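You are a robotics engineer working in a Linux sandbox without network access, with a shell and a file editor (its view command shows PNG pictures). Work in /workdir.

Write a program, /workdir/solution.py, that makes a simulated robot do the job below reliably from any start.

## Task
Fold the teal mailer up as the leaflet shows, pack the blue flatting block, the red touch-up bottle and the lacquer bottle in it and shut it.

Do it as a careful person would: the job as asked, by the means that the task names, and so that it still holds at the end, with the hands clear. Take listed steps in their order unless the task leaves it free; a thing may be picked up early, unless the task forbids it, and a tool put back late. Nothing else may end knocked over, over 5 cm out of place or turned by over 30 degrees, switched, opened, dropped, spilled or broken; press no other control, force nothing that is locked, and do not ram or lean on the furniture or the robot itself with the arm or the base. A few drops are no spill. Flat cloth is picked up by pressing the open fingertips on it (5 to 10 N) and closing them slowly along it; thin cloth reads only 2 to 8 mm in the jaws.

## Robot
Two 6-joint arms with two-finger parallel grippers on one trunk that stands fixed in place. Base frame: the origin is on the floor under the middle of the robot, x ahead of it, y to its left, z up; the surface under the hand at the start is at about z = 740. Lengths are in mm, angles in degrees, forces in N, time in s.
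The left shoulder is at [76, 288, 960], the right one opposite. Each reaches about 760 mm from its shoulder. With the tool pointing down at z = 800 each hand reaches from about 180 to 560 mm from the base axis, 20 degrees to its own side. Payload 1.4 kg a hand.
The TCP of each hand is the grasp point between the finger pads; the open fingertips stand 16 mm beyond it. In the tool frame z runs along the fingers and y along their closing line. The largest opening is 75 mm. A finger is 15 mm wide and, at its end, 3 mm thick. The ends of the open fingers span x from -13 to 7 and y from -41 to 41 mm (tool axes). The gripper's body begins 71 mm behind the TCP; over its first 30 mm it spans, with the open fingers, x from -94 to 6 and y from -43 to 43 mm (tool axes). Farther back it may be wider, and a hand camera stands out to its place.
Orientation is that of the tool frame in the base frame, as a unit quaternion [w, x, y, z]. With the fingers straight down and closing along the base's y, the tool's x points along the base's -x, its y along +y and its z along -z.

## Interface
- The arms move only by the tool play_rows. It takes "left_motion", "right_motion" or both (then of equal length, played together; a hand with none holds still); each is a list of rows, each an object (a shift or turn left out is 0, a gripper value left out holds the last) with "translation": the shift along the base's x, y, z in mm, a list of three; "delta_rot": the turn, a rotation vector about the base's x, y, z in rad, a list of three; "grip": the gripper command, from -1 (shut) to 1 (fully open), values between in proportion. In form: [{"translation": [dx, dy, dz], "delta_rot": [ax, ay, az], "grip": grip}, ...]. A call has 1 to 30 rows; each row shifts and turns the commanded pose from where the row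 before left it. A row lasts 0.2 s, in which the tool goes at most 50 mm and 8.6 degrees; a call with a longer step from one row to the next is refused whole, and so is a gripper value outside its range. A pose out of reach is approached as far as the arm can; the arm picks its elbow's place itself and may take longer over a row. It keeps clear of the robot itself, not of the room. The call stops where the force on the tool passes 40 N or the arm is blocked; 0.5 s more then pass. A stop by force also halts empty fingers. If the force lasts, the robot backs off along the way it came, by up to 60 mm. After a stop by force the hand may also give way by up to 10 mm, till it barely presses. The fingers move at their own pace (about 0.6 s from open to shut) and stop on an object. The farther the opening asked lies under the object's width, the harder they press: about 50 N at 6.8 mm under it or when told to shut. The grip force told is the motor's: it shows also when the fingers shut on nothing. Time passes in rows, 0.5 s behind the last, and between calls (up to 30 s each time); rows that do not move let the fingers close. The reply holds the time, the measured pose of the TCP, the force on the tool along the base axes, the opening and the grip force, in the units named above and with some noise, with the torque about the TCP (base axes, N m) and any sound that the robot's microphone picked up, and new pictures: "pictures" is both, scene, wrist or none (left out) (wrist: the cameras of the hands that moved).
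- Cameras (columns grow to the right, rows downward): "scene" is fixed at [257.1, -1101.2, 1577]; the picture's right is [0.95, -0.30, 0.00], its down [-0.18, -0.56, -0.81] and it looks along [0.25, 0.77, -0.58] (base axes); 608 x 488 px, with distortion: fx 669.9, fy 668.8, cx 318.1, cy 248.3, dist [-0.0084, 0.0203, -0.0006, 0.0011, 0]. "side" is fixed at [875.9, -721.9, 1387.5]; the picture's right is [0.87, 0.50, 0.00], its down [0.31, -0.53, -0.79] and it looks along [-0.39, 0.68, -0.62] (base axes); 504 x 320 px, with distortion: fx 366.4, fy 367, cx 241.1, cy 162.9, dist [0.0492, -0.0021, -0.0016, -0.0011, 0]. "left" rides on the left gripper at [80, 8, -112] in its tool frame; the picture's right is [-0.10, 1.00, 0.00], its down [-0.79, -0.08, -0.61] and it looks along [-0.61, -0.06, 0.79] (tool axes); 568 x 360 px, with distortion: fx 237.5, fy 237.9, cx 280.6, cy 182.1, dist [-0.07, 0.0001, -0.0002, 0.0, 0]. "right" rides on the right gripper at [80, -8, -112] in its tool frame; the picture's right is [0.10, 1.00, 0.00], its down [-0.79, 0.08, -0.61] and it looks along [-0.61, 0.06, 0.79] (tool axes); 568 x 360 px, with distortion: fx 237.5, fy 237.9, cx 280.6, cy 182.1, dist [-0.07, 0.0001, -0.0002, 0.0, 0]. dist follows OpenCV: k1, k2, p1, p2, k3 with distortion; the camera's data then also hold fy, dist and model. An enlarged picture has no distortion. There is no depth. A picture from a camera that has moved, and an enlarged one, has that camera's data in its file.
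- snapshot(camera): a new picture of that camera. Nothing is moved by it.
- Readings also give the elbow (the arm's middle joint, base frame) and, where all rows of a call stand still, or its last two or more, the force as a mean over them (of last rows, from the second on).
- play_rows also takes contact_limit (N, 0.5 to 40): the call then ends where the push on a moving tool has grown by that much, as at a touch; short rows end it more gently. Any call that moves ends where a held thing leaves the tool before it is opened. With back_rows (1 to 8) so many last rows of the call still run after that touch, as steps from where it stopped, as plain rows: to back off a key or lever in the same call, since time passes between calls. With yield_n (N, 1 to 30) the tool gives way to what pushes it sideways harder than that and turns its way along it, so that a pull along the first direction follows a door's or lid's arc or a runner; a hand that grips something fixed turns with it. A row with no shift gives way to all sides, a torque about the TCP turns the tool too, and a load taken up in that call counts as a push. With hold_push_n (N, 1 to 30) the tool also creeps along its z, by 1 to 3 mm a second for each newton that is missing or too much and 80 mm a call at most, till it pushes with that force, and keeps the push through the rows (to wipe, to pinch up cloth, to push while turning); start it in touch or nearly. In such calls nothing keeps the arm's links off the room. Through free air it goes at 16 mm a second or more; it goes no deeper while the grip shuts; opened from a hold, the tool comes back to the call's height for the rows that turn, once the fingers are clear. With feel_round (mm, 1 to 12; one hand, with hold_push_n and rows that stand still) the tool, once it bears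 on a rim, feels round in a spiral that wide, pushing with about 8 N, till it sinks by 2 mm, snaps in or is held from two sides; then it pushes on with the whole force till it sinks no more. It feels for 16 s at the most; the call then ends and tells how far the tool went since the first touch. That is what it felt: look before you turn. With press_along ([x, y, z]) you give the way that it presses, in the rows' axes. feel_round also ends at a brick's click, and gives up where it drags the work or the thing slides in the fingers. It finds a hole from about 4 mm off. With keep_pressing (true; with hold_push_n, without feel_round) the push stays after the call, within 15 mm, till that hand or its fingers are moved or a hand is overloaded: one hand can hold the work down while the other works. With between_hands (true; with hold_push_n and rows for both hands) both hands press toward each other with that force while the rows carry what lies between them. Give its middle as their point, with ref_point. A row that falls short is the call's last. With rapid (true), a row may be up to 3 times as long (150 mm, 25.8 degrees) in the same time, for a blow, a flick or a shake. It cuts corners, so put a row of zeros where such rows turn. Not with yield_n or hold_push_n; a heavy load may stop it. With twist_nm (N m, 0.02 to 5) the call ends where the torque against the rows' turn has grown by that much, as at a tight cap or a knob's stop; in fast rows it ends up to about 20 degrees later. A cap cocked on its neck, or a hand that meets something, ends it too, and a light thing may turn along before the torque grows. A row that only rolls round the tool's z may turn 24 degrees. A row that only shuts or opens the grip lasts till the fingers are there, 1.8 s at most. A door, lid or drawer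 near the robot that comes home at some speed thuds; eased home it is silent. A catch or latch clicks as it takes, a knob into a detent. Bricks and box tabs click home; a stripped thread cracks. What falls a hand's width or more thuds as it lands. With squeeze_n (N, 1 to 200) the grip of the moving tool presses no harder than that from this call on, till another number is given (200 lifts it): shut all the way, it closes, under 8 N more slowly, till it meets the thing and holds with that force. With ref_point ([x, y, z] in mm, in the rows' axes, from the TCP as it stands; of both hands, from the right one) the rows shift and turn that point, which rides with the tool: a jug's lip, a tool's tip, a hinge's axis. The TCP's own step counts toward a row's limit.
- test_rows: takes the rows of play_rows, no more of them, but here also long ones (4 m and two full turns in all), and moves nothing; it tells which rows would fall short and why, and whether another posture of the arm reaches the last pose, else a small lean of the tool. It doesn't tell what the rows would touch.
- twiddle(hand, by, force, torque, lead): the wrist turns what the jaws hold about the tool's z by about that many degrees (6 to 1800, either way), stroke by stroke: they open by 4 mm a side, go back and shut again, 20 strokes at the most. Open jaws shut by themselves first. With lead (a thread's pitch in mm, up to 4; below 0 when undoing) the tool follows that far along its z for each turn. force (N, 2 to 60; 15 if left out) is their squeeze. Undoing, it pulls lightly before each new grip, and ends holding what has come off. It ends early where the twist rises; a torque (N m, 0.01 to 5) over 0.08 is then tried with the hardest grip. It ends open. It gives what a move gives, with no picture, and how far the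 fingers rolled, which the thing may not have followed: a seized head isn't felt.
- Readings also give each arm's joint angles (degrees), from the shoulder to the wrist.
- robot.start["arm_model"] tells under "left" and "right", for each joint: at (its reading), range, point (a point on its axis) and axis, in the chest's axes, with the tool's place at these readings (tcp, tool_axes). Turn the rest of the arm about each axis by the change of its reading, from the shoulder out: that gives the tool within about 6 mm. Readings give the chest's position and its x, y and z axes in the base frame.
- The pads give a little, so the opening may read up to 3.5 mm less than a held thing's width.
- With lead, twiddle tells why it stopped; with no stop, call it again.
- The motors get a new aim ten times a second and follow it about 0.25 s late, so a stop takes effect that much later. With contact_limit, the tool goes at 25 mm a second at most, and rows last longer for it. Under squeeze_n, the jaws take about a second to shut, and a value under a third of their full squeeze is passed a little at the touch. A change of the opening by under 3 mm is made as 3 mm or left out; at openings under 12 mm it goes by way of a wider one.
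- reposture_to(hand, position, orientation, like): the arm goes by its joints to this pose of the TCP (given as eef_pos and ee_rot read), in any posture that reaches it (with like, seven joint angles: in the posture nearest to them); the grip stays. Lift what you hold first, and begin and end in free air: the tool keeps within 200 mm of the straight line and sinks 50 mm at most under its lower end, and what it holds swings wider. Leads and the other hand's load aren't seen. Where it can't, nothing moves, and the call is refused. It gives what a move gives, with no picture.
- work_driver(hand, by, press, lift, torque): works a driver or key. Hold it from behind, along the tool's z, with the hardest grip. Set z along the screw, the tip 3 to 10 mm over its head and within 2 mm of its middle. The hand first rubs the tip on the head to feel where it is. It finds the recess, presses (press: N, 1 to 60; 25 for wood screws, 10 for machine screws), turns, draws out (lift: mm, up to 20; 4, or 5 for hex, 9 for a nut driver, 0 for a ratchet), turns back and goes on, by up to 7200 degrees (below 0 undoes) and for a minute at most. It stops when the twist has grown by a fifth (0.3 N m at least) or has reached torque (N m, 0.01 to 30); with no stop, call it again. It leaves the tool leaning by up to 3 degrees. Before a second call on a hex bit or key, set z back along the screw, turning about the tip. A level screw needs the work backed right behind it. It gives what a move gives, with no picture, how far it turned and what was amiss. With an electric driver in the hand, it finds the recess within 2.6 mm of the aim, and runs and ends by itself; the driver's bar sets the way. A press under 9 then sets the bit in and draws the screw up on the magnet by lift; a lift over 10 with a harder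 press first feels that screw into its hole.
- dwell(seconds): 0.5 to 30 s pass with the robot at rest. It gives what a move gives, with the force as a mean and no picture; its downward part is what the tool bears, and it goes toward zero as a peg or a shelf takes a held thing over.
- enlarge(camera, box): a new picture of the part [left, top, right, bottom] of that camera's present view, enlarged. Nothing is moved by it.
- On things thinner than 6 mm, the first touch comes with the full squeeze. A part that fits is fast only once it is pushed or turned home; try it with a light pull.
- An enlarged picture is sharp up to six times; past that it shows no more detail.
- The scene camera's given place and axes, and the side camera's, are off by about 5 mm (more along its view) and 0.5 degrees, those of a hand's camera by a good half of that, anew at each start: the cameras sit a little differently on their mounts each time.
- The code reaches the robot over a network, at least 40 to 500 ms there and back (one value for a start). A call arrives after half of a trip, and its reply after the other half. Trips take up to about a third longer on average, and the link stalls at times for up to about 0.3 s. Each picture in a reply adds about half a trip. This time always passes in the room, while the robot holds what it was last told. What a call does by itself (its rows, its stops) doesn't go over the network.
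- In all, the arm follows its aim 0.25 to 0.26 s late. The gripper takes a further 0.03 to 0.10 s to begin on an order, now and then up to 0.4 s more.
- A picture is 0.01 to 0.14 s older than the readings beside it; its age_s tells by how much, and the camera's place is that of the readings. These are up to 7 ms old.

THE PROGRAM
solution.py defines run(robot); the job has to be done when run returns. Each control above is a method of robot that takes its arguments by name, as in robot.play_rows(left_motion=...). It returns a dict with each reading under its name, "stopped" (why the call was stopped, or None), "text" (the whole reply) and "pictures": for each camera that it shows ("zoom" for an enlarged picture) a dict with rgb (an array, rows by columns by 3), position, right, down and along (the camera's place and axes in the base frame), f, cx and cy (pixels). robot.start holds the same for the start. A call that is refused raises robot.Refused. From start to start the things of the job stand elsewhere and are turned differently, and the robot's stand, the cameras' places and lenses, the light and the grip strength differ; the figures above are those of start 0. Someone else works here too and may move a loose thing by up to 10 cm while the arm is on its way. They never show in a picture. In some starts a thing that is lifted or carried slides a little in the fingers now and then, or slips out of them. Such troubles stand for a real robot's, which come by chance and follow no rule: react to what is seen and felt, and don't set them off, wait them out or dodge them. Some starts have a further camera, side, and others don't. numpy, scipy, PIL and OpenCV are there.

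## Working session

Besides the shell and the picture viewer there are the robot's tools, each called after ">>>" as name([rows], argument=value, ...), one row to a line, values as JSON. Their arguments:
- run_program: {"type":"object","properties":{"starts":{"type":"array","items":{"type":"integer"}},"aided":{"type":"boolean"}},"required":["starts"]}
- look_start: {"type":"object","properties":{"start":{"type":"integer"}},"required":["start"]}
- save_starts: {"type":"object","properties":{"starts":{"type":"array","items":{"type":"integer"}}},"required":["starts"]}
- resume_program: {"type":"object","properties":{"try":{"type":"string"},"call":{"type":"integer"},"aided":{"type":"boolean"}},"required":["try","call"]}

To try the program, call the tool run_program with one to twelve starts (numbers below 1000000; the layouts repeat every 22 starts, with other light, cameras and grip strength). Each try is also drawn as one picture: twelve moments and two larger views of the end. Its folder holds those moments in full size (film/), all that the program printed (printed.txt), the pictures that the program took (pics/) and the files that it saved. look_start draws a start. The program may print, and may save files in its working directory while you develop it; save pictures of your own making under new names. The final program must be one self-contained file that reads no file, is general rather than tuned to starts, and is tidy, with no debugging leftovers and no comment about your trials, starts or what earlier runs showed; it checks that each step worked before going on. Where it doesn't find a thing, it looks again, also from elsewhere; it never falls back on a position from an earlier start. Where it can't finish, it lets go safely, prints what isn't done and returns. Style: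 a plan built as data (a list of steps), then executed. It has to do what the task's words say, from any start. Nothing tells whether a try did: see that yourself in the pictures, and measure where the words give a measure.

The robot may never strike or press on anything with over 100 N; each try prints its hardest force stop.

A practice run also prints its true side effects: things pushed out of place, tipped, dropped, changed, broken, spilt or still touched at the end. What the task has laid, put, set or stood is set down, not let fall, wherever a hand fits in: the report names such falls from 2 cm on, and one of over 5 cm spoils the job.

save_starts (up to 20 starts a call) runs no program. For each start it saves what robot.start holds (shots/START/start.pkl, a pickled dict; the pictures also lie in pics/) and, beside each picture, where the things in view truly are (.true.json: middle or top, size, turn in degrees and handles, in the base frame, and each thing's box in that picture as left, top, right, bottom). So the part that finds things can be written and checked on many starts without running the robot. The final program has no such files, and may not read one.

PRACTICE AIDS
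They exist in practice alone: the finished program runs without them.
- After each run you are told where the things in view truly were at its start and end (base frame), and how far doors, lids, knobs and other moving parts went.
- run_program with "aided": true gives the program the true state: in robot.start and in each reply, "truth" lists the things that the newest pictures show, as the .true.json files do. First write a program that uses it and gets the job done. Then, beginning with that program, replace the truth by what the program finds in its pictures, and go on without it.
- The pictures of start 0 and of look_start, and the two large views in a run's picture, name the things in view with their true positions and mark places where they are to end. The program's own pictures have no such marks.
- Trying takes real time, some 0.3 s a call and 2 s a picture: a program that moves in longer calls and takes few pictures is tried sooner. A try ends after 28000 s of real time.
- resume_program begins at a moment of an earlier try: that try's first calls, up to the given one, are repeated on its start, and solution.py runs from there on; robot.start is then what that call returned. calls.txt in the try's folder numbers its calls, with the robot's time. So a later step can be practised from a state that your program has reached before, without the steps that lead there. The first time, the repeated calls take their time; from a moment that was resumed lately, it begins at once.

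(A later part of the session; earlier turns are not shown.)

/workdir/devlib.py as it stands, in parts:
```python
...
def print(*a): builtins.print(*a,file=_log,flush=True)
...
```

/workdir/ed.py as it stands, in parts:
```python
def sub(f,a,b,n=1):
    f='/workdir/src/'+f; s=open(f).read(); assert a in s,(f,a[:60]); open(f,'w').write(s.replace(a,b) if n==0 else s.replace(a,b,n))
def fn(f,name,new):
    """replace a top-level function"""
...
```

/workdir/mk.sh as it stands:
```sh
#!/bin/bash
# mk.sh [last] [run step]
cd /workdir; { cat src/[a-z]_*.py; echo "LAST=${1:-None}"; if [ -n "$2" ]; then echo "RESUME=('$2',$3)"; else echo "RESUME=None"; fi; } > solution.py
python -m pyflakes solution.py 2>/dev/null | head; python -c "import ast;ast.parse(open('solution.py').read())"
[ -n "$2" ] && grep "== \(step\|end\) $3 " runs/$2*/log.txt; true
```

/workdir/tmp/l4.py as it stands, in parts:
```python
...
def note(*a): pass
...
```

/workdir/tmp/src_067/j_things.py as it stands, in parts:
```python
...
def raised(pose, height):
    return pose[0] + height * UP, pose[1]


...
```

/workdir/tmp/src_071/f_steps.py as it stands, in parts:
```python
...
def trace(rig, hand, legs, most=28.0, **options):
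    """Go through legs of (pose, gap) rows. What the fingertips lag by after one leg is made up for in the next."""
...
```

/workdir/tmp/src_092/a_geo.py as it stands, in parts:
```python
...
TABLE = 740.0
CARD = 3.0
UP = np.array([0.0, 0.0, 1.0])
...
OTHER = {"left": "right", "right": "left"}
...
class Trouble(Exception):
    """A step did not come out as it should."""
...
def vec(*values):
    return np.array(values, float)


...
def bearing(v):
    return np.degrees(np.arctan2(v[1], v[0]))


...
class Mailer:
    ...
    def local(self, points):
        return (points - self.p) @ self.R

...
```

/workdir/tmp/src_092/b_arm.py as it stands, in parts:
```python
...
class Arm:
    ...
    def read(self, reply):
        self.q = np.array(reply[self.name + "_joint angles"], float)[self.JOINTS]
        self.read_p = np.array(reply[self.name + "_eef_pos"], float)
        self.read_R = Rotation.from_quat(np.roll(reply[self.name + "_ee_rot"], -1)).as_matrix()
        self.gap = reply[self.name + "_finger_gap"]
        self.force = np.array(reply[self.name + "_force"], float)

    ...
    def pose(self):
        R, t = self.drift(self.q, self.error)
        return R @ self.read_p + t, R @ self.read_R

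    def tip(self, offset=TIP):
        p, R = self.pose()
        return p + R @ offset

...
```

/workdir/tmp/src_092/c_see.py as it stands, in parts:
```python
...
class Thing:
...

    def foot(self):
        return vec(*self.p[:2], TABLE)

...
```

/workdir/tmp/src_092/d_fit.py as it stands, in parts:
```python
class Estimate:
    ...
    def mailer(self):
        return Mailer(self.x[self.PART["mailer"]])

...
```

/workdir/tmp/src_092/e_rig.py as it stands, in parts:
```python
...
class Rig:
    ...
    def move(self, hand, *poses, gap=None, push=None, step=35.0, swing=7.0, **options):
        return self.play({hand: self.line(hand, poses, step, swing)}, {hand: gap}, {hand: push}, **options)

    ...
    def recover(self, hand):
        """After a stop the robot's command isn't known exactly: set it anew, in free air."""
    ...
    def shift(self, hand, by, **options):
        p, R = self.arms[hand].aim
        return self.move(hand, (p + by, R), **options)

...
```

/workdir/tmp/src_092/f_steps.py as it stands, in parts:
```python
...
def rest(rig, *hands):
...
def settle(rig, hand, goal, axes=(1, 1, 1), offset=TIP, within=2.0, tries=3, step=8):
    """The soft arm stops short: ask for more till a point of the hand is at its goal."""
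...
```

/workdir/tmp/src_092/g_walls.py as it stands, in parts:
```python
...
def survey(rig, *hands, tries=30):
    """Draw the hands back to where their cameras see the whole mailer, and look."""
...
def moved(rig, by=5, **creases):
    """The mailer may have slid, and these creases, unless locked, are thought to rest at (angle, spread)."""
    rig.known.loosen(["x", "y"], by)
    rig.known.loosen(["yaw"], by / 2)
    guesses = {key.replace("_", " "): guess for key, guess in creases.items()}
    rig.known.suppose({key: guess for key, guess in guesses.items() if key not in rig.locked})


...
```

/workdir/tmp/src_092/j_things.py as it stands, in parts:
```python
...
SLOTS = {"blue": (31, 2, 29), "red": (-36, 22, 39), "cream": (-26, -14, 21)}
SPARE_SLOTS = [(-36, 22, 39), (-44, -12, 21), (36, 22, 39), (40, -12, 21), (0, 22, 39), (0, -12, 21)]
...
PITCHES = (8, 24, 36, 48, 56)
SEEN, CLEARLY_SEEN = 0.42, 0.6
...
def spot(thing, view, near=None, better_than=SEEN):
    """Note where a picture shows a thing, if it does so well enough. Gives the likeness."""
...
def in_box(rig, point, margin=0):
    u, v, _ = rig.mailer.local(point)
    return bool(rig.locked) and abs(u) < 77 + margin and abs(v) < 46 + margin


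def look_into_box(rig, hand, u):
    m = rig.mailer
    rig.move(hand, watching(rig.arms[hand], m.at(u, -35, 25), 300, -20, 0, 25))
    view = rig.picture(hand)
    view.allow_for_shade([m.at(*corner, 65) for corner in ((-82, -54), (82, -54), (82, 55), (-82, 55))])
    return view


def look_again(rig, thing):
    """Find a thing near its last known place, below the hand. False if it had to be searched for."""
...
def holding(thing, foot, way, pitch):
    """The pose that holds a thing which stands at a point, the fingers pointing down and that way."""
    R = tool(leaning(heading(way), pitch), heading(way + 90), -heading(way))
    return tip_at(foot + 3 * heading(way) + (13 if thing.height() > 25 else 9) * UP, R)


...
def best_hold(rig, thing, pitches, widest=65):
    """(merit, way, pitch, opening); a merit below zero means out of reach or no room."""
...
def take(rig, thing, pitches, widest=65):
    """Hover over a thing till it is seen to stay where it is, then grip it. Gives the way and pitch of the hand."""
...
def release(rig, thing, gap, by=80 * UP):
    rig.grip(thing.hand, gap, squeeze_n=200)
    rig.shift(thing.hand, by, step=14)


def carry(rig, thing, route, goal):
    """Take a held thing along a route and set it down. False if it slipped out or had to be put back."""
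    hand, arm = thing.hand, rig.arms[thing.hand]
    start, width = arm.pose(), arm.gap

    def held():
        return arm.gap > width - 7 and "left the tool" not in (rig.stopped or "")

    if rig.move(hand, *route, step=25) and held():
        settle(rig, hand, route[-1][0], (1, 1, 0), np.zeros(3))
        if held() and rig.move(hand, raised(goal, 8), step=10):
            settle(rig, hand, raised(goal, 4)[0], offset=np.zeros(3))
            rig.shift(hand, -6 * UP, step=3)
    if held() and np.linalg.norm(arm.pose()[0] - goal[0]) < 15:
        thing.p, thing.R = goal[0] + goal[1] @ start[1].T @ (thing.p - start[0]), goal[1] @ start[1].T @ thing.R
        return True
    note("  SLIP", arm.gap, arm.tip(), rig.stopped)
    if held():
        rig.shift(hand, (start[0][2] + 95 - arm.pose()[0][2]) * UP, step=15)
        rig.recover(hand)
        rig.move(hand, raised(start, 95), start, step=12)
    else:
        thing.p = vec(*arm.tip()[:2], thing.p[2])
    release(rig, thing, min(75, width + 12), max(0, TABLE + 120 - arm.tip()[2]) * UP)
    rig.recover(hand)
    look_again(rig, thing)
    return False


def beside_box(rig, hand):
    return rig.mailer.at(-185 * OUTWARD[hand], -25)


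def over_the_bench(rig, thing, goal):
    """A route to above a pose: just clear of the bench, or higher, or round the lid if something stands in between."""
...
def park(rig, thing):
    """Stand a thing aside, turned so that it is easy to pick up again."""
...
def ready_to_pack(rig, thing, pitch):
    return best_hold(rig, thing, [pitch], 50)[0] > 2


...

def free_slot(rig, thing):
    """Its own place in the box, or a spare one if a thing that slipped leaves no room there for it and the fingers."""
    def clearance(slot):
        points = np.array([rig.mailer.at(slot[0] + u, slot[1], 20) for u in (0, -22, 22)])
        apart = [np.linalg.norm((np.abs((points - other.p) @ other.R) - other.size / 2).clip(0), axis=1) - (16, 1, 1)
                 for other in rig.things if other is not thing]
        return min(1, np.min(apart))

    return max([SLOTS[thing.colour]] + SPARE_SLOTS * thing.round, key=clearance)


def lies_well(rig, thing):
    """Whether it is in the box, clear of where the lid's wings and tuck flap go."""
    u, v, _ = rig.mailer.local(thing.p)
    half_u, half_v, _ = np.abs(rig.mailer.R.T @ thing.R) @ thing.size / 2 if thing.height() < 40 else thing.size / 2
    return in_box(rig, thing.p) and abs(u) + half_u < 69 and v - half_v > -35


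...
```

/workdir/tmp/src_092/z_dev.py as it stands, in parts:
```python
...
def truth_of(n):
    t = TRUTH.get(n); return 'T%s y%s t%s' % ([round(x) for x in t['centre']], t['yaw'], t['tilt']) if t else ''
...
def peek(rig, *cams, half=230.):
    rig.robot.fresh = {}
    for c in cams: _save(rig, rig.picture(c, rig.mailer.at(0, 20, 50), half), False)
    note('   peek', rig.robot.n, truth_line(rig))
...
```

```bash
cd /workdir; cat src/h_sides.py src/i_lid.py
```

```text
def right_back(rig, hand):
    """Nudge the back wall upright by the lid's wing."""
    m, out = rig.mailer, -OUTWARD[hand] * rig.mailer.u
    if rig.locked or m[f"{hand} outer"] > 25:
        return
    R = tool(leaning(-out + 0.2 * m.v, 50), m.v, UP) @ turn(UP, 30 * OUTWARD[hand])

    def at(u, v):
        return tip_at(m.at(0, v, 118) + u * out, R)

    rig.move(hand, at(175, 0), at(165, 105), at(112, 105), gap=0)
    rig.move(hand, at(112, 36), step=10)
    rig.move(hand, at(112, 75), step=6)
    rig.move(hand, at(175, 75), at(215, 0))
    moved(rig, 1, back=(85, 4))


def over_side(m, hand, across, height, lean, gap):
    """The pose that puts the inner fingertip so far in from the foot of a side wall, and so high."""
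    inward = OUTWARD[hand] * m.u
    R = turn(np.cross(inward, UP), lean) @ tool(leaning(m.v, 30), m.u, -m.v)
    point = m.at(0, -12, height) + (across - 87.2) * inward
    return tip_at(point, R, CORNER + vec(0, np.sign(R[:, 1] @ inward) * gap / 2, 0))


def through(rig, hand, m, stages, push=None):
    """Take a hand through stages of (across, height, lean, gap) over its side wall."""
    steps = np.vstack([np.linspace(a, b, 5)[1:] for a, b in zip(stages, stages[1:])])
    rig.play({hand: [over_side(m, hand, *step) for step in steps]}, {hand: steps[:, 3]}, {hand: push}, sliding=True)


def raise_side(rig, hand):
    """Stand the outer wall up. If it lies flat, the holding hand tips the box so that a finger gets under its end."""
    m, holder, inward = rig.mailer, OTHER[hand], OUTWARD[hand] * rig.mailer.u

    def shut(across, height, lean=56):
        return over_side(m, hand, across, height, lean, 0)

    if m[f"{hand} outer"] > 25:
        rig.move(hand, over_side(m, hand, -120, 150, 45, 52), over_side(m, hand, -95, 72, 56, 52), gap=52)
        through(rig, hand, m, [(-95, 72, 56, 52), (-55, 72, 56, 52), (-15, 76, 56, 52), (17, 92, 55, 54), ROLL[0]])
        return
    level = rig.arms[holder].aim
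    roll, pivot = turn(np.cross(UP, inward), 7), m.p + 86 * inward
    rig.move(hand, shut(-165, 90, 45), shut(-155, 25), gap=0)
    rig.move(holder, (pivot + roll @ (level[0] - pivot), roll @ level[1]), push=NO_PUSH, step=4, swing=2)
    rig.move(hand, shut(-150, 9), step=6)
    settle(rig, hand, shut(-150, 9)[0], offset=np.zeros(3), within=3)
    rig.move(hand, shut(-112, 9), shut(-106, 32), step=8)
    rig.move(holder, level, push=-10 * UP, step=3, swing=2)
    rig.move(hand, *[shut(-108 * cos(angle) - 3, 108 * sin(angle)) for angle in range(30, 91, 15)], step=12)
    peek(rig, "scene")
    through(rig, hand, m, [(-3, 108, 56, 0), (-3, 108, 56, 28), (-2, 108, 56, 55), (18, 106, 55, 55), ROLL[0]])


ROLL = [(32, 96, 53, 55), (42, 81, 44, 58), (45, 63, 30, 54), (41, 47, 19, 45), (33, 36, 9, 35), (24, 27, 0, 27)]


def lock_side(rig, hand):
    """Roll the inner wall down over the ears, squeeze it to the outer wall and draw it down till its tab clicks in."""
    m, arm, clicks = rig.mailer, rig.arms[hand], rig.clicks
    through(rig, hand, m, ROLL, -3 * UP)
    note(m.local(arm.tip(CORNER)), arm.gap, arm.force @ m.R), peek(rig, "scene")
    closing = [over_side(m, hand, across, 22, -5, across + 5) for across in (18, 14, 10, 10, 10)]
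    rig.play({hand: closing}, {hand: 0}, {hand: NO_PUSH}, sliding=True, squeeze_n=12)
    for harder in (15, 20, 28, 40):
        if arm.gap > 14:
            rig.grip(hand, 0, squeeze_n=harder)
    note(m.local(arm.tip(CORNER)), arm.gap), peek(rig, "scene")
    for squeeze in (10, 16, 22, 10, 16, 26):
        rig.grip(hand, 17)
        rig.move(hand, over_side(m, hand, 11, 30, -2, 17), step=8, sliding=True)
        rig.grip(hand, 0, squeeze_n=squeeze)
        height = arm.tip()[2]
        note("sq", squeeze, m.local(arm.tip(CORNER)), arm.gap, rig.robot.last[hand + "_grip_force"], arm.force)
        for push in range(8, 33, 8):
            rig.move(hand, over_side(m, hand, 8, 20, -2, 10), step=3, push=-push * UP, sliding=True)
            note("   ", push, m.local(arm.tip(CORNER)), arm.gap, arm.force)
            if rig.clicks > clicks or rig.stopped or arm.tip()[2] < height - 9:
                break
        peek(rig, "scene")
        rig.bear(hand, NO_PUSH, 3)
        if rig.clicks > clicks:
            break
    slid = (arm.tip() - m.at(-82.4 * OUTWARD[hand], 0)) @ m.u * m.u
    rig.known.suppose({"x": (m["x"] + slid[0], 3), "y": (m["y"] + slid[1], 3)})
    rig.grip(hand, 30, squeeze_n=200)
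    rig.shift(hand, 65 * UP - 10 * m.v, step=15)
    walls = [f"{hand} {name}" for name in ("outer", "top", "inner")]
    if rig.clicks == clicks:
        moved(rig, 6, **dict.fromkeys(walls, (70, 20)))
        survey(rig, hand)
        check(rig, f"{hand} outer", 80, 100)
    square = walls + [f"{hand} front ear", f"{hand} back ear"] + ["front", "back"] * bool(rig.locked)
    moved(rig, 3, **{"back": (88, 2), **dict.fromkeys(square, (90, 0))})
    rig.locked.update(square)
    survey(rig, hand)


def seat_side(rig, hand):
    """Press on top of a side wall, so that its tab goes right home."""
    m, arm = rig.mailer, rig.arms[hand]
    top, inward = m.at(-80 * OUTWARD[hand], -3, 68), OUTWARD[hand] * m.u
    R = tool(leaning(m.v, 11), m.v, -inward)
    stand_by(rig, OTHER[hand])
    rig.move(hand, tip_at(top + 40 * UP, R), tip_at(top + 12 * UP, R), gap=0)
    settle(rig, hand, top + 10 * UP, within=1.5)
    rig.shift(hand, -10 * UP, step=4)
    rig.bear(hand, 3 * inward - 22 * UP, 12)
    note(m.local(arm.tip()), arm.force), peek(rig, OTHER[hand])
    rig.bear(hand, NO_PUSH)
    lift_off(rig, hand, 60)
    moved(rig, 3)
    survey(rig)
def stand_by(rig, hand):
    """Watch the box from the side, out of the other hand's way."""
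    rig.move(hand, watching(rig.arms[hand], rig.mailer.at(-50 * OUTWARD[hand], 25, 70), 410, 15, 0))


def fold_wing(rig, hand):
    """The push begins low down and far out on the wing, where its own crease gives before the lid's does."""
    m, s, arm, name = rig.mailer, -OUTWARD[hand], rig.arms[hand], f"{hand} wing"
    deepest = 158 if m[name] < 60 else 166

    def along(angle):
        return s * m.u * cos(angle) - m.v * sin(angle)

    def against(angle, off=4):
        R = tool(leaning(-s * m.u + m.v * (0.1 + angle / 400), 50), m.v, UP) @ turn(UP, -25 * s)
        radius, height = (np.interp(angle, (50, 100), ends) for ends in ((46, 41), (105, 117)))
        return tip_at(m.at(74.4 * s, 49, height) + radius * along(angle) - off * along(angle + 90), R)

    p, R = against(0, 26)
    rig.move(hand, (p + 80 * s * m.u + 30 * UP - 90 * m.v, R), (p + 60 * s * m.u, R), gap=0)
    rig.move(hand, (p, R), step=15)
    settle(rig, hand, p, offset=np.zeros(3), within=3)
    sweep(rig, hand, against, lambda angle: along(angle + 90), np.linspace(25, deepest, 6), 2, 16)
    note(m.local(arm.tip()), m.local(against(deepest)[0] + against(deepest)[1] @ TIP)), peek(rig, hand, "scene")
    rig.wait(15)
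    rig.move(hand, against(130), against(95), against(55), step=10, push=NO_PUSH)
    rig.shift(hand, 60 * s * m.u + 40 * UP - 30 * m.v)
    moved(rig, 3, **{name: (93, 10)}, lid=(0, 5))
    survey(rig, hand)


def forward(m, angle):
    """The direction that is tipped so far from upright toward the box's front."""
    return UP * cos(angle) - m.v * sin(angle)


def along_lid(m, lid, radius=94.6):
    return m.at(-8, 49, 66.5) + radius * forward(m, lid)


def fold_tuck(rig):
    """Pinch the tuck flap and tip it forward, bearing down on the lid so that the box stays put."""
    m, arm = rig.mailer, rig.arms["right"]

    def holding(angle, lid, radius=22):
        up = forward(m, angle)
        return tip_at(along_lid(m, lid) + radius * up, tool(-up * cos(23) - m.u * sin(23), np.cross(up, m.u), m.u))

    lid = m["lid"]
    stand_by(rig, "left")
    rig.move("right", holding(30, lid, 110), holding(8, lid, 75), gap=50)
    rig.move("right", holding(4, lid), step=12)
    settle(rig, "right", holding(4, lid)[0], offset=np.zeros(3), within=3)
    pinch(rig, "right", what="tuck flap")
    rig.move("right", holding(8, lid + 4), step=2, push=-5 * UP)
    rig.move("right", *[holding(angle, lid + 3) for angle in range(24, 85, 12)], step=8, swing=5)
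    note(m.local(arm.tip()), arm.force), peek(rig, "scene")
    rig.wait(20)
    rig.move("right", holding(65, lid + 2), holding(48, lid), step=8, swing=6, push=NO_PUSH)
    rig.grip("right", 30)
    rig.move("right", holding(48, lid, 100), step=15)
    moved(rig, 5, tuck=(45, 8), lid=(0, 5))
    survey(rig, "right")


def spanning(m, tips):
    """The right hand's pose that puts its fingertips at two points, coming in from the side."""
    closing = unit(tips[0] - tips[1])
    return tip_at(tips.mean(0) + 10 * m.u, tool(np.cross(m.u, closing) * cos(54) - m.u * sin(54), closing, m.u), CORNER)


BEHIND_BOX = [(-170, 0, 110, -0.1), (-150, 78, 60, -0.05), (-60, 78, 35, 0.05), (-10, 70, 28, 0.14)]


def behind_box(m, u, v, w, round_by):
    return tip_at(m.at(u, v, w), tool(leaning(m.u - round_by * m.v, 50), UP + 0.1 * m.v, -m.v), CORNER)


def back_up(rig):
    """Stand the left hand's fingertips behind the back wall, so that the box cannot slide away."""
    m = rig.mailer
    rig.move("left", *[behind_box(m, *place) for place in BEHIND_BOX], gap=0)
    settle(rig, "left", m.at(-10, 62, 28), offset=CORNER)
    rig.shift("left", -12 * m.v, step=3)
    note(m.local(rig.arms["left"].tip(CORNER)))
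    moved(rig, 3)
    rig.look("right", "scene")


def astride(m, lid, tuck, near=46.0, far=59.0, off=1.5):
    """Two fingertip places: so far out on the tuck flap's outer face, and so far up the lid's, or off it."""
    return np.array([along_lid(m, lid) + near * forward(m, lid + tuck) + 1.5 * forward(m, lid + tuck - 90),
                     along_lid(m, lid, far) - off * forward(m, lid + 90)])


def span(rig, tips, push, extra):
    """Take the right hand's fingertips to two points. The soft arm lags: gives what to ask for beyond the next ones."""
    arm, (p, R) = rig.arms["right"], spanning(rig.mailer, tips)
    path = rig.line("right", [(p + extra, R)], 4, 3)
    gaps = np.linspace(arm.gap, np.linalg.norm(tips[0] - tips[1]), len(path) + 1)[1:]
    rig.play({"right": path + path[-1:] * 2}, {"right": np.r_[gaps, gaps[-1], gaps[-1]]}, {"right": -push * UP}, sliding=True)
    note("lag", (p + R @ TIP - arm.tip()) @ rig.mailer.R, extra @ rig.mailer.R, arm.gap, gaps[-1]), peek(rig, "scene")
    return limited(extra + 0.6 * (p + R @ TIP - arm.tip()), 18)


def swing_lid(rig, by, extra):
    """Carry the gripped lid round its hinge. The hand turns with it for as long as its wrist can."""
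    m, arm = rig.mailer, rig.arms["right"]
    hinge, middle, R, R_next = m.at(0, 49, 66.5), arm.tip(), arm.pose()[1], arm.pose()[1]
    for angle in np.linspace(0, by, 3)[1:]:
        roll = turn(m.u, angle)
        goal = hinge + roll @ (middle - hinge)
        if arm.inverse(*tip_at(goal, roll @ R), arm.q)[1] > 10:
            R_next = roll @ R
        rig.move("right", tip_at(goal + extra, R_next), step=4, swing=3, sliding=True)
        extra = limited(extra + 0.6 * (goal - arm.tip()), 18)
        note("lag", (goal - arm.tip()) @ m.R, extra @ m.R, arm.q), peek(rig, "scene")
    return extra


# lid and tuck angles, the fingertips' places as for astride, and the downward push
BENDING = [(8, 60, (45, 104, 24), 1.1), (11, 76, (45, 84, 18), 1.8), (12, 92, (45, 68, 13), 2.3), (16, 96, (44, 64), 2.5),
           (25, 104, (44, 64), 2.8), (33, 114, (44, 62), 3), (39, 123, (44, 60), 3.2)]
# the near fingertip's v and w, and the lid's angle under the far one
LETTING_IN = [(-48, 72, 69), (-70, 84, 78), (-70, 82, 86)]


def tuck_in(rig):
    """One finger bends the tuck flap down. Then both squeeze it right in, astride its crease, and bring the lid down."""
    if rig.mailer["lid"] > 70:
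        return
    back_up(rig)
    m, arm = rig.mailer, rig.arms["right"]
    lid, tuck = max(0, m["lid"]), m["tuck"]
    first = astride(m, lid, tuck, 44, 122, 28)
    p, R = spanning(m, first)
    rig.move("right", (p + 60 * UP + 90 * m.u - 50 * m.v, R), (p + 45 * UP + 20 * m.u, R), (p + 22 * UP, R), gap=62)
    settle(rig, "right", p + 16 * UP, offset=np.zeros(3))
    extra = (arm.aim[0] - arm.pose()[0]) * vec(1, 1, 0)
    span(rig, first, 0, extra)
    for least, bent, places, push in BENDING:
        if bent > tuck:
            extra = span(rig, astride(m, max(least, min(lid + 6, 46)), bent, *places), push, extra)
    for guess in (35, 53):
        moved(rig, 5, lid=(guess, 10), tuck=(128, 5))
        rig.look("right", "scene", tries=30)
        if rig.mailer["lid"] < 50:
            extra = swing_lid(rig, min(32, 55 - rig.mailer["lid"]), extra)
    m = rig.mailer
    for v, w, lid in LETTING_IN:
        extra = span(rig, np.array([m.at(-8, v, w), astride(m, lid, 0)[1]]), 4.5, extra)
    rig.wait(12)
    rig.move("right", raised(arm.pose(), 10), raised(arm.pose(), 70), step=15, push=NO_PUSH)
    rig.move("left", *[behind_box(m, *place) for place in BEHIND_BOX[::-1]], step=15)
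    moved(rig, 8, lid=(80, 8), tuck=(95, 6), left_wing=(90, 2), right_wing=(90, 2))
    survey(rig)


def press_lid(rig):
    """Press the lid right down near its front, and hold it there till its crease has set."""
    m = rig.mailer
    rest(rig, "left")
    press_on(rig, "right", m.on("lid", 0, 190, -CARD), tool(leaning(m.v, 8), m.v, m.u), 4, hover=40)
    rig.move("right", tip_at(m.at(0, -28, 66), rig.arms["right"].aim[1]), push=-10 * UP, step=3)
    note(m.local(rig.arms["right"].tip()), rig.arms["right"].force), peek(rig, "scene")
    rig.wait(25)
    lift_off(rig, "right", 60)
    moved(rig, 4, lid=(90, 6), tuck=(90, 2))
    survey(rig)
```

```bash
cd /workdir; for s in 25 28 32 36 38 41 37; do n=$(grep "== step 12" runs/092_start$s/log.txt | awk '{print $NF}'); e=$(grep "== step 15" runs/092_start$s/log.txt | awk '{print $NF}'); python - <<E
import re
out=[]
for l in open('/workdir/runs/092_start$s/trace.txt'):
    k=int(l.split()[0])
    if $n<k<$e:
        for m in re.finditer(r'(\w) tip\[ *(-?\d+) +(-?\d+) +(-?\d+)\] aim\[ *(-?\d+) +(-?\d+) +(-?\d+)\] g(\d+)',l):
            if abs(int(m[2]))<70 and int(m[4])<45 and int(m[8]) in (30,31,37,38): out.append('%s/%s'%(m[4],m[7]))
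            elif abs(int(m[2]))<70 and int(m[4])>60 and out and out[-1]!='|': out.append('|')
print($s,' '.join(out))
E
done
```

```text
25 23/20 16/13 12/7 | 26/24 19/18 19/19 18/13 | 35/24 35/9 33/-6 32/-19 32/-25 43/50 | 27/24 19/17 16/11 |
28 21/20 15/15 15/16 13/10 | 26/24 21/18 17/12 | 36/24 35/8 33/-7 32/-20 31/-26 44/50 | 30/24 25/14 24/10 24/5 23/-1 |
32 23/20 16/13 12/7 | 27/24 20/17 20/11 | 37/24 36/7 35/-8 35/-21 34/-27 | 24/24 20/20 16/14 |
36 23/20 19/13 17/10 17/10 16/4 | 27/24 20/17 19/11 | 28/24 19/16 15/10 |
38 22/20 19/14 18/10 17/9 17/3 | 27/24 22/17 22/15 22/13 22/7 | 27/24 26/17 26/11 25/5 25/-1 |
41 22/20 16/14 13/8 | 25/24 19/19 17/13 | 34/24 33/9 32/-4 31/-16 30/-22 | 25/24 21/19 16/13 |
37 25/20 17/11 14/5 | 26/24 18/18 20/20 15/14 | 35/24 34/9 32/-5 31/-17 30/-23
```

```bash
cd /workdir; cat > tmp/e1.py <<'E'
exec(open('/workdir/ed.py').read())
fn('j_things.py','carry','''def carry(rig, thing, route, goal):
    """Take a held thing along a route and set it down. False if it slipped out or had to be put back."""
    hand, arm = thing.hand, rig.arms[thing.hand]
    start, width = arm.pose(), arm.gap

    def held():
        return arm.gap > width - 7 and "left the tool" not in (rig.stopped or "")

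    arrived = rig.move(hand, *route, step=25) and held()
    if arrived:
        settle(rig, hand, route[-1][0], (1, 1, 0), np.zeros(3))
    if arrived and held() and rig.move(hand, raised(goal, 8), step=10):
        settle(rig, hand, raised(goal, 4)[0], offset=np.zeros(3), tries=1)
        if held() and np.linalg.norm(arm.pose()[0] - goal[0]) < 15:
            settle(rig, hand, raised(goal, 4)[0], offset=np.zeros(3), tries=1)
            rig.shift(hand, -6 * UP, step=3)
            thing.p, thing.R = goal[0] + goal[1] @ start[1].T @ (thing.p - start[0]), goal[1] @ start[1].T @ thing.R
            return True
    note("  SLIP", arm.gap, arm.tip(), rig.stopped)
    if held():
        rig.move(hand, raised(arm.pose(), start[0][2] + 95 - arm.pose()[0][2]), step=15)
        rig.recover(hand)
        rig.move(hand, *[raised(pose, start[0][2] + 95 - pose[0][2]) for pose in route[::-1] * arrived + [start]], step=25)
        rig.move(hand, start, step=12)
    else:
        thing.p = vec(*arm.tip()[:2], thing.p[2])
    release(rig, thing, min(75, width + 12), max(0, TABLE + 120 - arm.tip()[2]) * UP)
    rig.recover(hand)
    look_again(rig, thing)
    return False
''')
fn('j_things.py','free_slot','''def free_slot(rig, thing):
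    """Its own place in the box, or a spare one if a thing that slipped leaves no room there for it and the fingers."""
    def clearance(slot):
        points = np.array([rig.mailer.at(slot[0] + u, slot[1], 20) for u in (0, -22, 22)])
        return min((np.linalg.norm((np.abs((points - other.p) @ other.R) - other.size / 2).clip(0), axis=1) - (16, 1, 1)).min()
                   for other in rig.things if other is not thing)

    own = SLOTS[thing.colour]
    return max([own] + SPARE_SLOTS, key=clearance) if thing.round and clearance(own) < -1.5 else own
''')
fn('j_things.py','pack','''def survey_packed(rig, hand, by):
    """Look where the box is now. What lies in it has gone with it."""
    before = rig.mailer
    packed = [thing for thing in rig.things if in_box(rig, thing.p)]
    moved(rig, by)
    survey(rig, hand)
    for thing in packed:
        thing.p, thing.R = rig.mailer.at(*before.local(thing.p)), rig.mailer.R @ before.R.T @ thing.R


def put_in(rig, thing, u, v, pitch):
    """Pick a thing up and stand it at a place in the box. False if it did not get there."""
    width = thing.width(take(rig, thing, [pitch], 50)[0])
    m, beside = rig.mailer, beside_box(rig, thing.hand)

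    def at(foot):
        return holding(thing, foot, bearing(m.v), pitch)

    route = over_the_bench(rig, thing, at(beside)) + [at(beside + 86 * UP), at(m.at(u, v - 22, 86)), at(m.at(u, v, 72))]
    if not carry(rig, thing, route, at(m.at(u, v, CARD))):
        return False
    release(rig, thing, width + 7, 85 * UP - 10 * m.v)
    peek(rig, thing.hand), note(truth_of(thing.name), truth_of("teal mailer"))
    rig.move(thing.hand, at(beside - 15 * m.v + 110 * UP))
    return True


def pack(rig, colour):
    thing = next(thing for thing in rig.things if thing.colour == colour)
    rest(rig, OTHER[thing.hand])
    for _ in range(6):
        u, v, pitch = free_slot(rig, thing)
        if lies_well(rig, thing) or in_box(rig, thing.p) and best_hold(rig, thing, PITCHES)[0] < 0:
            return
        if in_box(rig, thing.p) or not ready_to_pack(rig, thing, pitch):
            park(rig, thing)
        elif put_in(rig, thing, u, v, pitch):
            survey_packed(rig, thing.hand, 4)
            return
        else:
            rest(rig, thing.hand)
            survey_packed(rig, thing.hand, 8)
            view = look_into_box(rig, thing.hand, 0)
            for other in rig.things:
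                if in_box(rig, other.p):
                    spot(other, view, other.p, CLEARLY_SEEN)
            rest(rig, thing.hand)
    raise Trouble(f"the {thing.name} kept slipping")
''')
E
python tmp/e1.py; ./mk.sh; ./st 12 | cut -c1-200; for d in runs/092_*; do echo $d $(grep -c FAILED $d/log.txt) $(grep "  #" $d/log.txt | grep -v heard | cut -c1-150 | head -3); done
```

```text
09:42:59
092_start25: == end 19 call 647 | 
092_start28: == end 19 call 676 | 
092_start29: == end 19 call 671 | 
092_start31: == end 19 call 665 | 
092_start32: == end 19 call 747 | FAILED 722 [check] Trouble('the lid stands at 84 degrees') 
092_start33: == step 15 fold the left wing in call 598 | FAILED 604 [hold_front pinch] Trouble('the right hand missed the front wall') 
FAILED 625 [hold_front pinch] Trouble('the right hand missed the front wall') 
FAILED 644 [hold_front pinch] Trouble('the right hand missed the front wall') 
092_start34: == end 19 call 726 | 
092_start35: == step 15 fold the left wing in call 579 | FAILED 585 [hold_front pinch] Trouble('the right hand missed the front wall') 
FAILED 604 [hold_front pinch] Trouble('the right hand missed the front wall') 
FAILED 623 [hold_front pinch] Trouble('the right hand missed the front wall') 
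092_start36: == end 19 call 668 | 
092_start37: == end 19 call 695 | 
092_start38: == end 19 call 650 | 
092_start41: == end 19 call 672 | 
runs/092_start25 0
runs/092_start28 0
runs/092_start29 0
runs/092_start31 0
runs/092_start32 1
runs/092_start33 3
runs/092_start34 0
runs/092_start35 3
runs/092_start36 0
runs/092_start37 0
runs/092_start38 0
runs/092_start41 0
```

```bash
cd /workdir; cat > tmp/e1.py <<'E'
exec(open('/workdir/ed.py').read())
sub('j_things.py','''        return min((np.linalg.norm((np.abs((points - other.p) @ other.R) - other.size / 2).clip(0), axis=1) - (16, 1, 1)).min()
                   for other in rig.things if other is not thing)
''','''        return np.min([other.distance(points) - (16, 4, 4) for other in rig.things if other is not thing])
''')
sub('j_things.py','clearance(own) < -1.5','clearance(own) < 0')
sub('c_see.py','''    def foot(self):''','''    def distance(self, points):
        x, y, z = np.abs((points - self.p) @ self.R).T
        reach = np.c_[np.hypot(x, y), 0 * y, z] if self.round else np.c_[x, y, z]
        return np.linalg.norm((reach - self.size / 2).clip(0), axis=1)

    def foot(self):''')
E
python tmp/e1.py; cat src/d_fit.py
```

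```text
class Estimate:
    """What is known about the arms' errors, the fixed cameras and the mailer, refined with every picture."""
    PART = {"left": slice(0, 18), "right": slice(18, 36), "scene": slice(36, 42), "side": slice(42, 48),
            "left play": slice(48, 54), "right play": slice(54, 60), "mailer": slice(60, 60 + len(Mailer.KEYS))}
    EDGE_NOISE = 2.0

    def __init__(self, arms):
        self.arms = arms
        self.x = np.zeros(self.PART["mailer"].stop)
        fixed = vec(6, 6, 6, 0.5, 0.5, 0.5)
        self.cov = np.diag(np.r_[Arm.ERROR_SPREAD, Arm.ERROR_SPREAD, fixed, fixed, np.zeros(len(self.x) - 48)] ** 2)
        self.doubt = self.cov[:48, :48].copy()
        self.random = np.random.default_rng(0)

    @property
    def mailer(self):
        return Mailer(self.x[self.PART["mailer"]])

    def index(self, key):
        return self.PART["mailer"].start + Mailer.KEYS.index(key)

    def spread(self, key):
        return np.sqrt(self.cov[self.index(key), self.index(key)])

    def forget(self, indices, spread):
        self.cov[indices, :] = self.cov[:, indices] = 0
        self.cov[indices, indices] = np.square(spread)

    def expect(self, key, value=None, spread=0.0):
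        """Take a new guess for one of the mailer's values."""
        if value is not None:
            self.x[self.index(key)] = value
        self.forget([self.index(key)], spread)

    def suppose(self, guesses):
        """guesses {key: (value, spread)}"""
        for key, (value, spread) in guesses.items():
            self.expect(key, value, spread)

    def loosen(self, keys, spread):
        for key in keys:
            self.cov[self.index(key), self.index(key)] += spread ** 2

    def trust_cameras(self):
        """Hold the arms' and cameras' errors fixed, so that a poor fit cannot spoil them."""
        self.doubt = self.cov[:48, :48].copy()
        self.forget(np.arange(48), 0)

    def doubt_cameras(self):
        self.cov[:48, :48] = self.doubt

    def place(self, view, x=None):
        x = self.x if x is None else x
        error = x[self.PART[view.name]]
        if view.arm:
            R, t = view.arm.drift(view.q, error, x[self.PART[view.name + " play"]])
            view.p = R @ (view.given_p + view.tool_R @ error[12:15]) + t
            view.R = R @ rot(view.tool_R @ np.radians(error[15:])) @ view.given_R
        else:
            view.p, view.R = view.given_p + error[:3], rot(np.radians(error[3:])) @ view.given_R
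        return view

    def camera_motion(self, view):
        """How the camera shifts and turns with each value."""
        motion = np.zeros((6, len(self.x)))
        self.place(view)
        p, R = view.p, view.R
        for part in [view.name] + [view.name + " play"] * bool(view.arm):
            for i in range(self.PART[part].start, self.PART[part].stop):
                if self.cov[i, i] > 0:
                    self.place(view, self.x + 0.1 * np.eye(len(self.x))[i])
                    motion[:, i] = np.r_[view.p - p, rotvec(view.R @ R.T)] / 0.1
        self.place(view)
        return motion

    def slopes(self, view, motion, mailer, frames, P, normal, panel):
        """How each edge point moves along its normal in the picture with each value."""
        pixel = view.project(P)
        G = np.stack([((view.project(P + 0.1 * axis) - pixel) * normal).sum(1) / 0.1 for axis in np.eye(3)], 1)
        J = -np.hstack([G, np.cross(P - view.p, G)]) @ motion
        columns = [G, np.radians(np.cross(P - mailer.p, G))]
        for k, name in enumerate(CREASES):
            (R, p), (_, point, axis, _) = frames[name], PANELS[name]
            columns.append((np.radians((np.cross(R @ axis, P - p - R @ point) * G).sum(1)) * HANGS_ON[panel, k])[:, None])
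        J[:, self.PART["mailer"]] = np.hstack(columns)
        return J

    def root(self):
        values, vectors = np.linalg.eigh(self.cov)
        return vectors[:, values > 1e-9] * np.sqrt(values[values > 1e-9])

    def search(self, views, motions, root, tries):
        """A rough fit by the areas of teal, for when the guess may be far off."""
        places = [(view.p, view.R) for view in views]

        def score(z):
            change = root @ z
            frames, total = Mailer((self.x + change)[self.PART["mailer"]]).frames(), 0.0
            for view, motion, (p, R) in zip(views, motions, places):
                twist = motion @ change
                view.p, view.R = p + twist[:3], rot(twist[3:]) @ R
                total += view.overlap(frames)
            return total - 0.5 * z @ z

        best = np.zeros(root.shape[1])
        for width in (1.2, 0.8, 0.5, 0.35, 0.25, 0.15, 0.1):
            guesses = np.vstack([best, best + width * self.random.standard_normal((tries, len(best)))])
            top = guesses[np.argsort([-score(z) for z in guesses])[:5]]
            best = max([top[0], top.mean(0)], key=score)
        return best

    def fit(self, views, tries=0, start=None):
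        """Bring the estimate into line with these pictures. Gives the share of expected edges found in each."""
        for hand in HANDS:
            self.x[self.PART[hand + " play"]] = 0
            self.forget(np.arange(len(self.x))[self.PART[hand + " play"]], Arm.PLAY_SPREAD)
        motions = [self.camera_motion(view) for view in views]
        root, x0 = self.root(), self.x.copy()
        if start is not None:
            z, doubt = np.linalg.lstsq(root, start - x0, rcond=None)[0], 0.25
        elif tries:
            z, doubt = self.search(views, motions, root, tries), 1.0
        else:
            z, doubt = np.zeros(root.shape[1]), 2.5
        for width in doubt * vec(1, 0.7, 0.45, 0.3, 0.2, 0.1, 0.05, 0):
            self.x = x0 + root @ z
            mailer = self.mailer
            frames, rows, misses, reaches, shares = mailer.frames(), [], [], [], []
            for view, motion in zip(views, motions):
                edges = expected_edges(frames, self.place(view))
                J = self.slopes(view, motion, mailer, frames, edges["P"], edges["normal"], edges["panel"]) @ root
                reach = np.clip(width * np.linalg.norm(J, axis=1), 0, 32) + 3
                miss, found = find_edges(view, edges, reach)
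                rows.append(J[found]), misses.append(miss[found]), reaches.append(reach[found])
                shares.append(found.sum() / (len(found) + 1))
            J, miss, reach = np.vstack(rows), np.concatenate(misses), np.concatenate(reaches)
            step = np.zeros(len(z))
            for soft in (1, 0.5, 0.35, 0.35):
                weight = 1 / (1 + ((miss - J @ step) / (soft * reach)) ** 2) ** 2 / (self.EDGE_NOISE * reach / 3) ** 2
                information = np.eye(len(z)) + J.T @ (J * weight[:, None])
                step = np.linalg.solve(information, J.T @ (weight * miss) - z)
            z = z + step
        self.x, self.cov = x0 + root @ z, root @ np.linalg.solve(information, root.T)
        self.share_errors()
        for view in views:
            self.place(view)
        return shares

    def agreement(self, views, changes):
        """How well the pictures would show the mailer with some of its values changed."""
        state = self.mailer.state
        for key, value in changes.items():
            state[Mailer.KEYS.index(key)] = value
        frames, total = Mailer(state).frames(), 0.0
        if Mailer(state)["lid"] > 97:
            return -np.inf
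        for view in views:
            edges = expected_edges(frames, view)
            miss, found = find_edges(view, edges, 4)
            unhidden = np.abs(view.sample(view.label, edges["pixel"][None])[0]) if len(miss) else 0
            total += np.where(found, 1.5 - (miss / 3) ** 2, -0.4 - 1.2 * unhidden).sum() + 0.3 * view.overlap(frames)
        return total

    def fit_any(self, views, tries):
        """Fit, and also try other guesses: the mailer may have been moved, and a crease in doubt may be at any angle."""
        doubtful = [crease for crease in CREASES if self.spread(crease) >= 6]
        guess = self.x.copy(), self.cov.copy()
        shares = self.fit(views, tries)

        def try_also(changes, tries=0, start=None):
            nonlocal guess, shares
            score, x, cov = self.agreement(views, {}), self.x, self.cov
            self.x, self.cov = guess[0].copy(), guess[1].copy()
            self.suppose(changes)
            new_guess = self.x.copy(), self.cov.copy()
            new_shares = self.fit(views, tries, start)
            if self.agreement(views, {}) > score + 10:
                guess, shares = new_guess, new_shares
            else:
                self.x, self.cov = x, cov
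                self.share_errors()
                for view in views:
                    self.place(view)

        if np.mean(shares) < 0.42:
            try_also({"x": (None, 50), "y": (None, 50), "yaw": (None, 25)}, 150)
        for crease in doubtful:
            angle = max(range(-4, 116, 4), key=lambda angle: self.agreement(views, {crease: angle}))
            if abs(angle - self.mailer[crease]) > 5:
                start = self.x.copy()
                start[self.index(crease)] = angle
                try_also({crease: (angle, 5)}, start=start)
        return shares

    def fit_fingertips(self, view):
        """The fingertips in a hand's own picture tell how its camera sits on the mount."""
        points = view.arm.read_p + np.array([[5.7, s * (view.gap / 2 + 2), 16] for s in (-1, 1)]) @ view.tool_R.T
        mount = np.arange(12, 18) + self.PART[view.name].start

        def pixels(error):
            view.p = view.given_p + view.tool_R @ error[:3]
            view.R = rot(view.tool_R @ np.radians(error[3:])) @ view.given_R
            return view.project(points)

        expected = pixels(self.x[mount])
        seen = [find_fingertip(view, pixel) for pixel in expected]
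        if all(pixel is not None for pixel in seen):
            J = np.zeros((4, len(self.x)))
            J[:, mount] = np.column_stack([(pixels(self.x[mount] + 0.1 * e) - expected).ravel() / 0.1 for e in np.eye(6)])
            miss, noise = (seen - expected).ravel(), J @ self.cov @ J.T + 1.5 ** 2 * np.eye(4)
            if miss @ np.linalg.solve(noise, miss) < 20:
                gain = self.cov @ J.T @ np.linalg.inv(noise)
                self.x, self.cov = self.x + gain @ miss, self.cov - gain @ J @ self.cov
        self.share_errors()

    def share_errors(self):
        for hand in HANDS:
            self.arms[hand].error = self.x[self.PART[hand]].copy()
```

```bash
cd /workdir; ./mk.sh; cp -r src tmp/src_093
```

```text
(no output)
```

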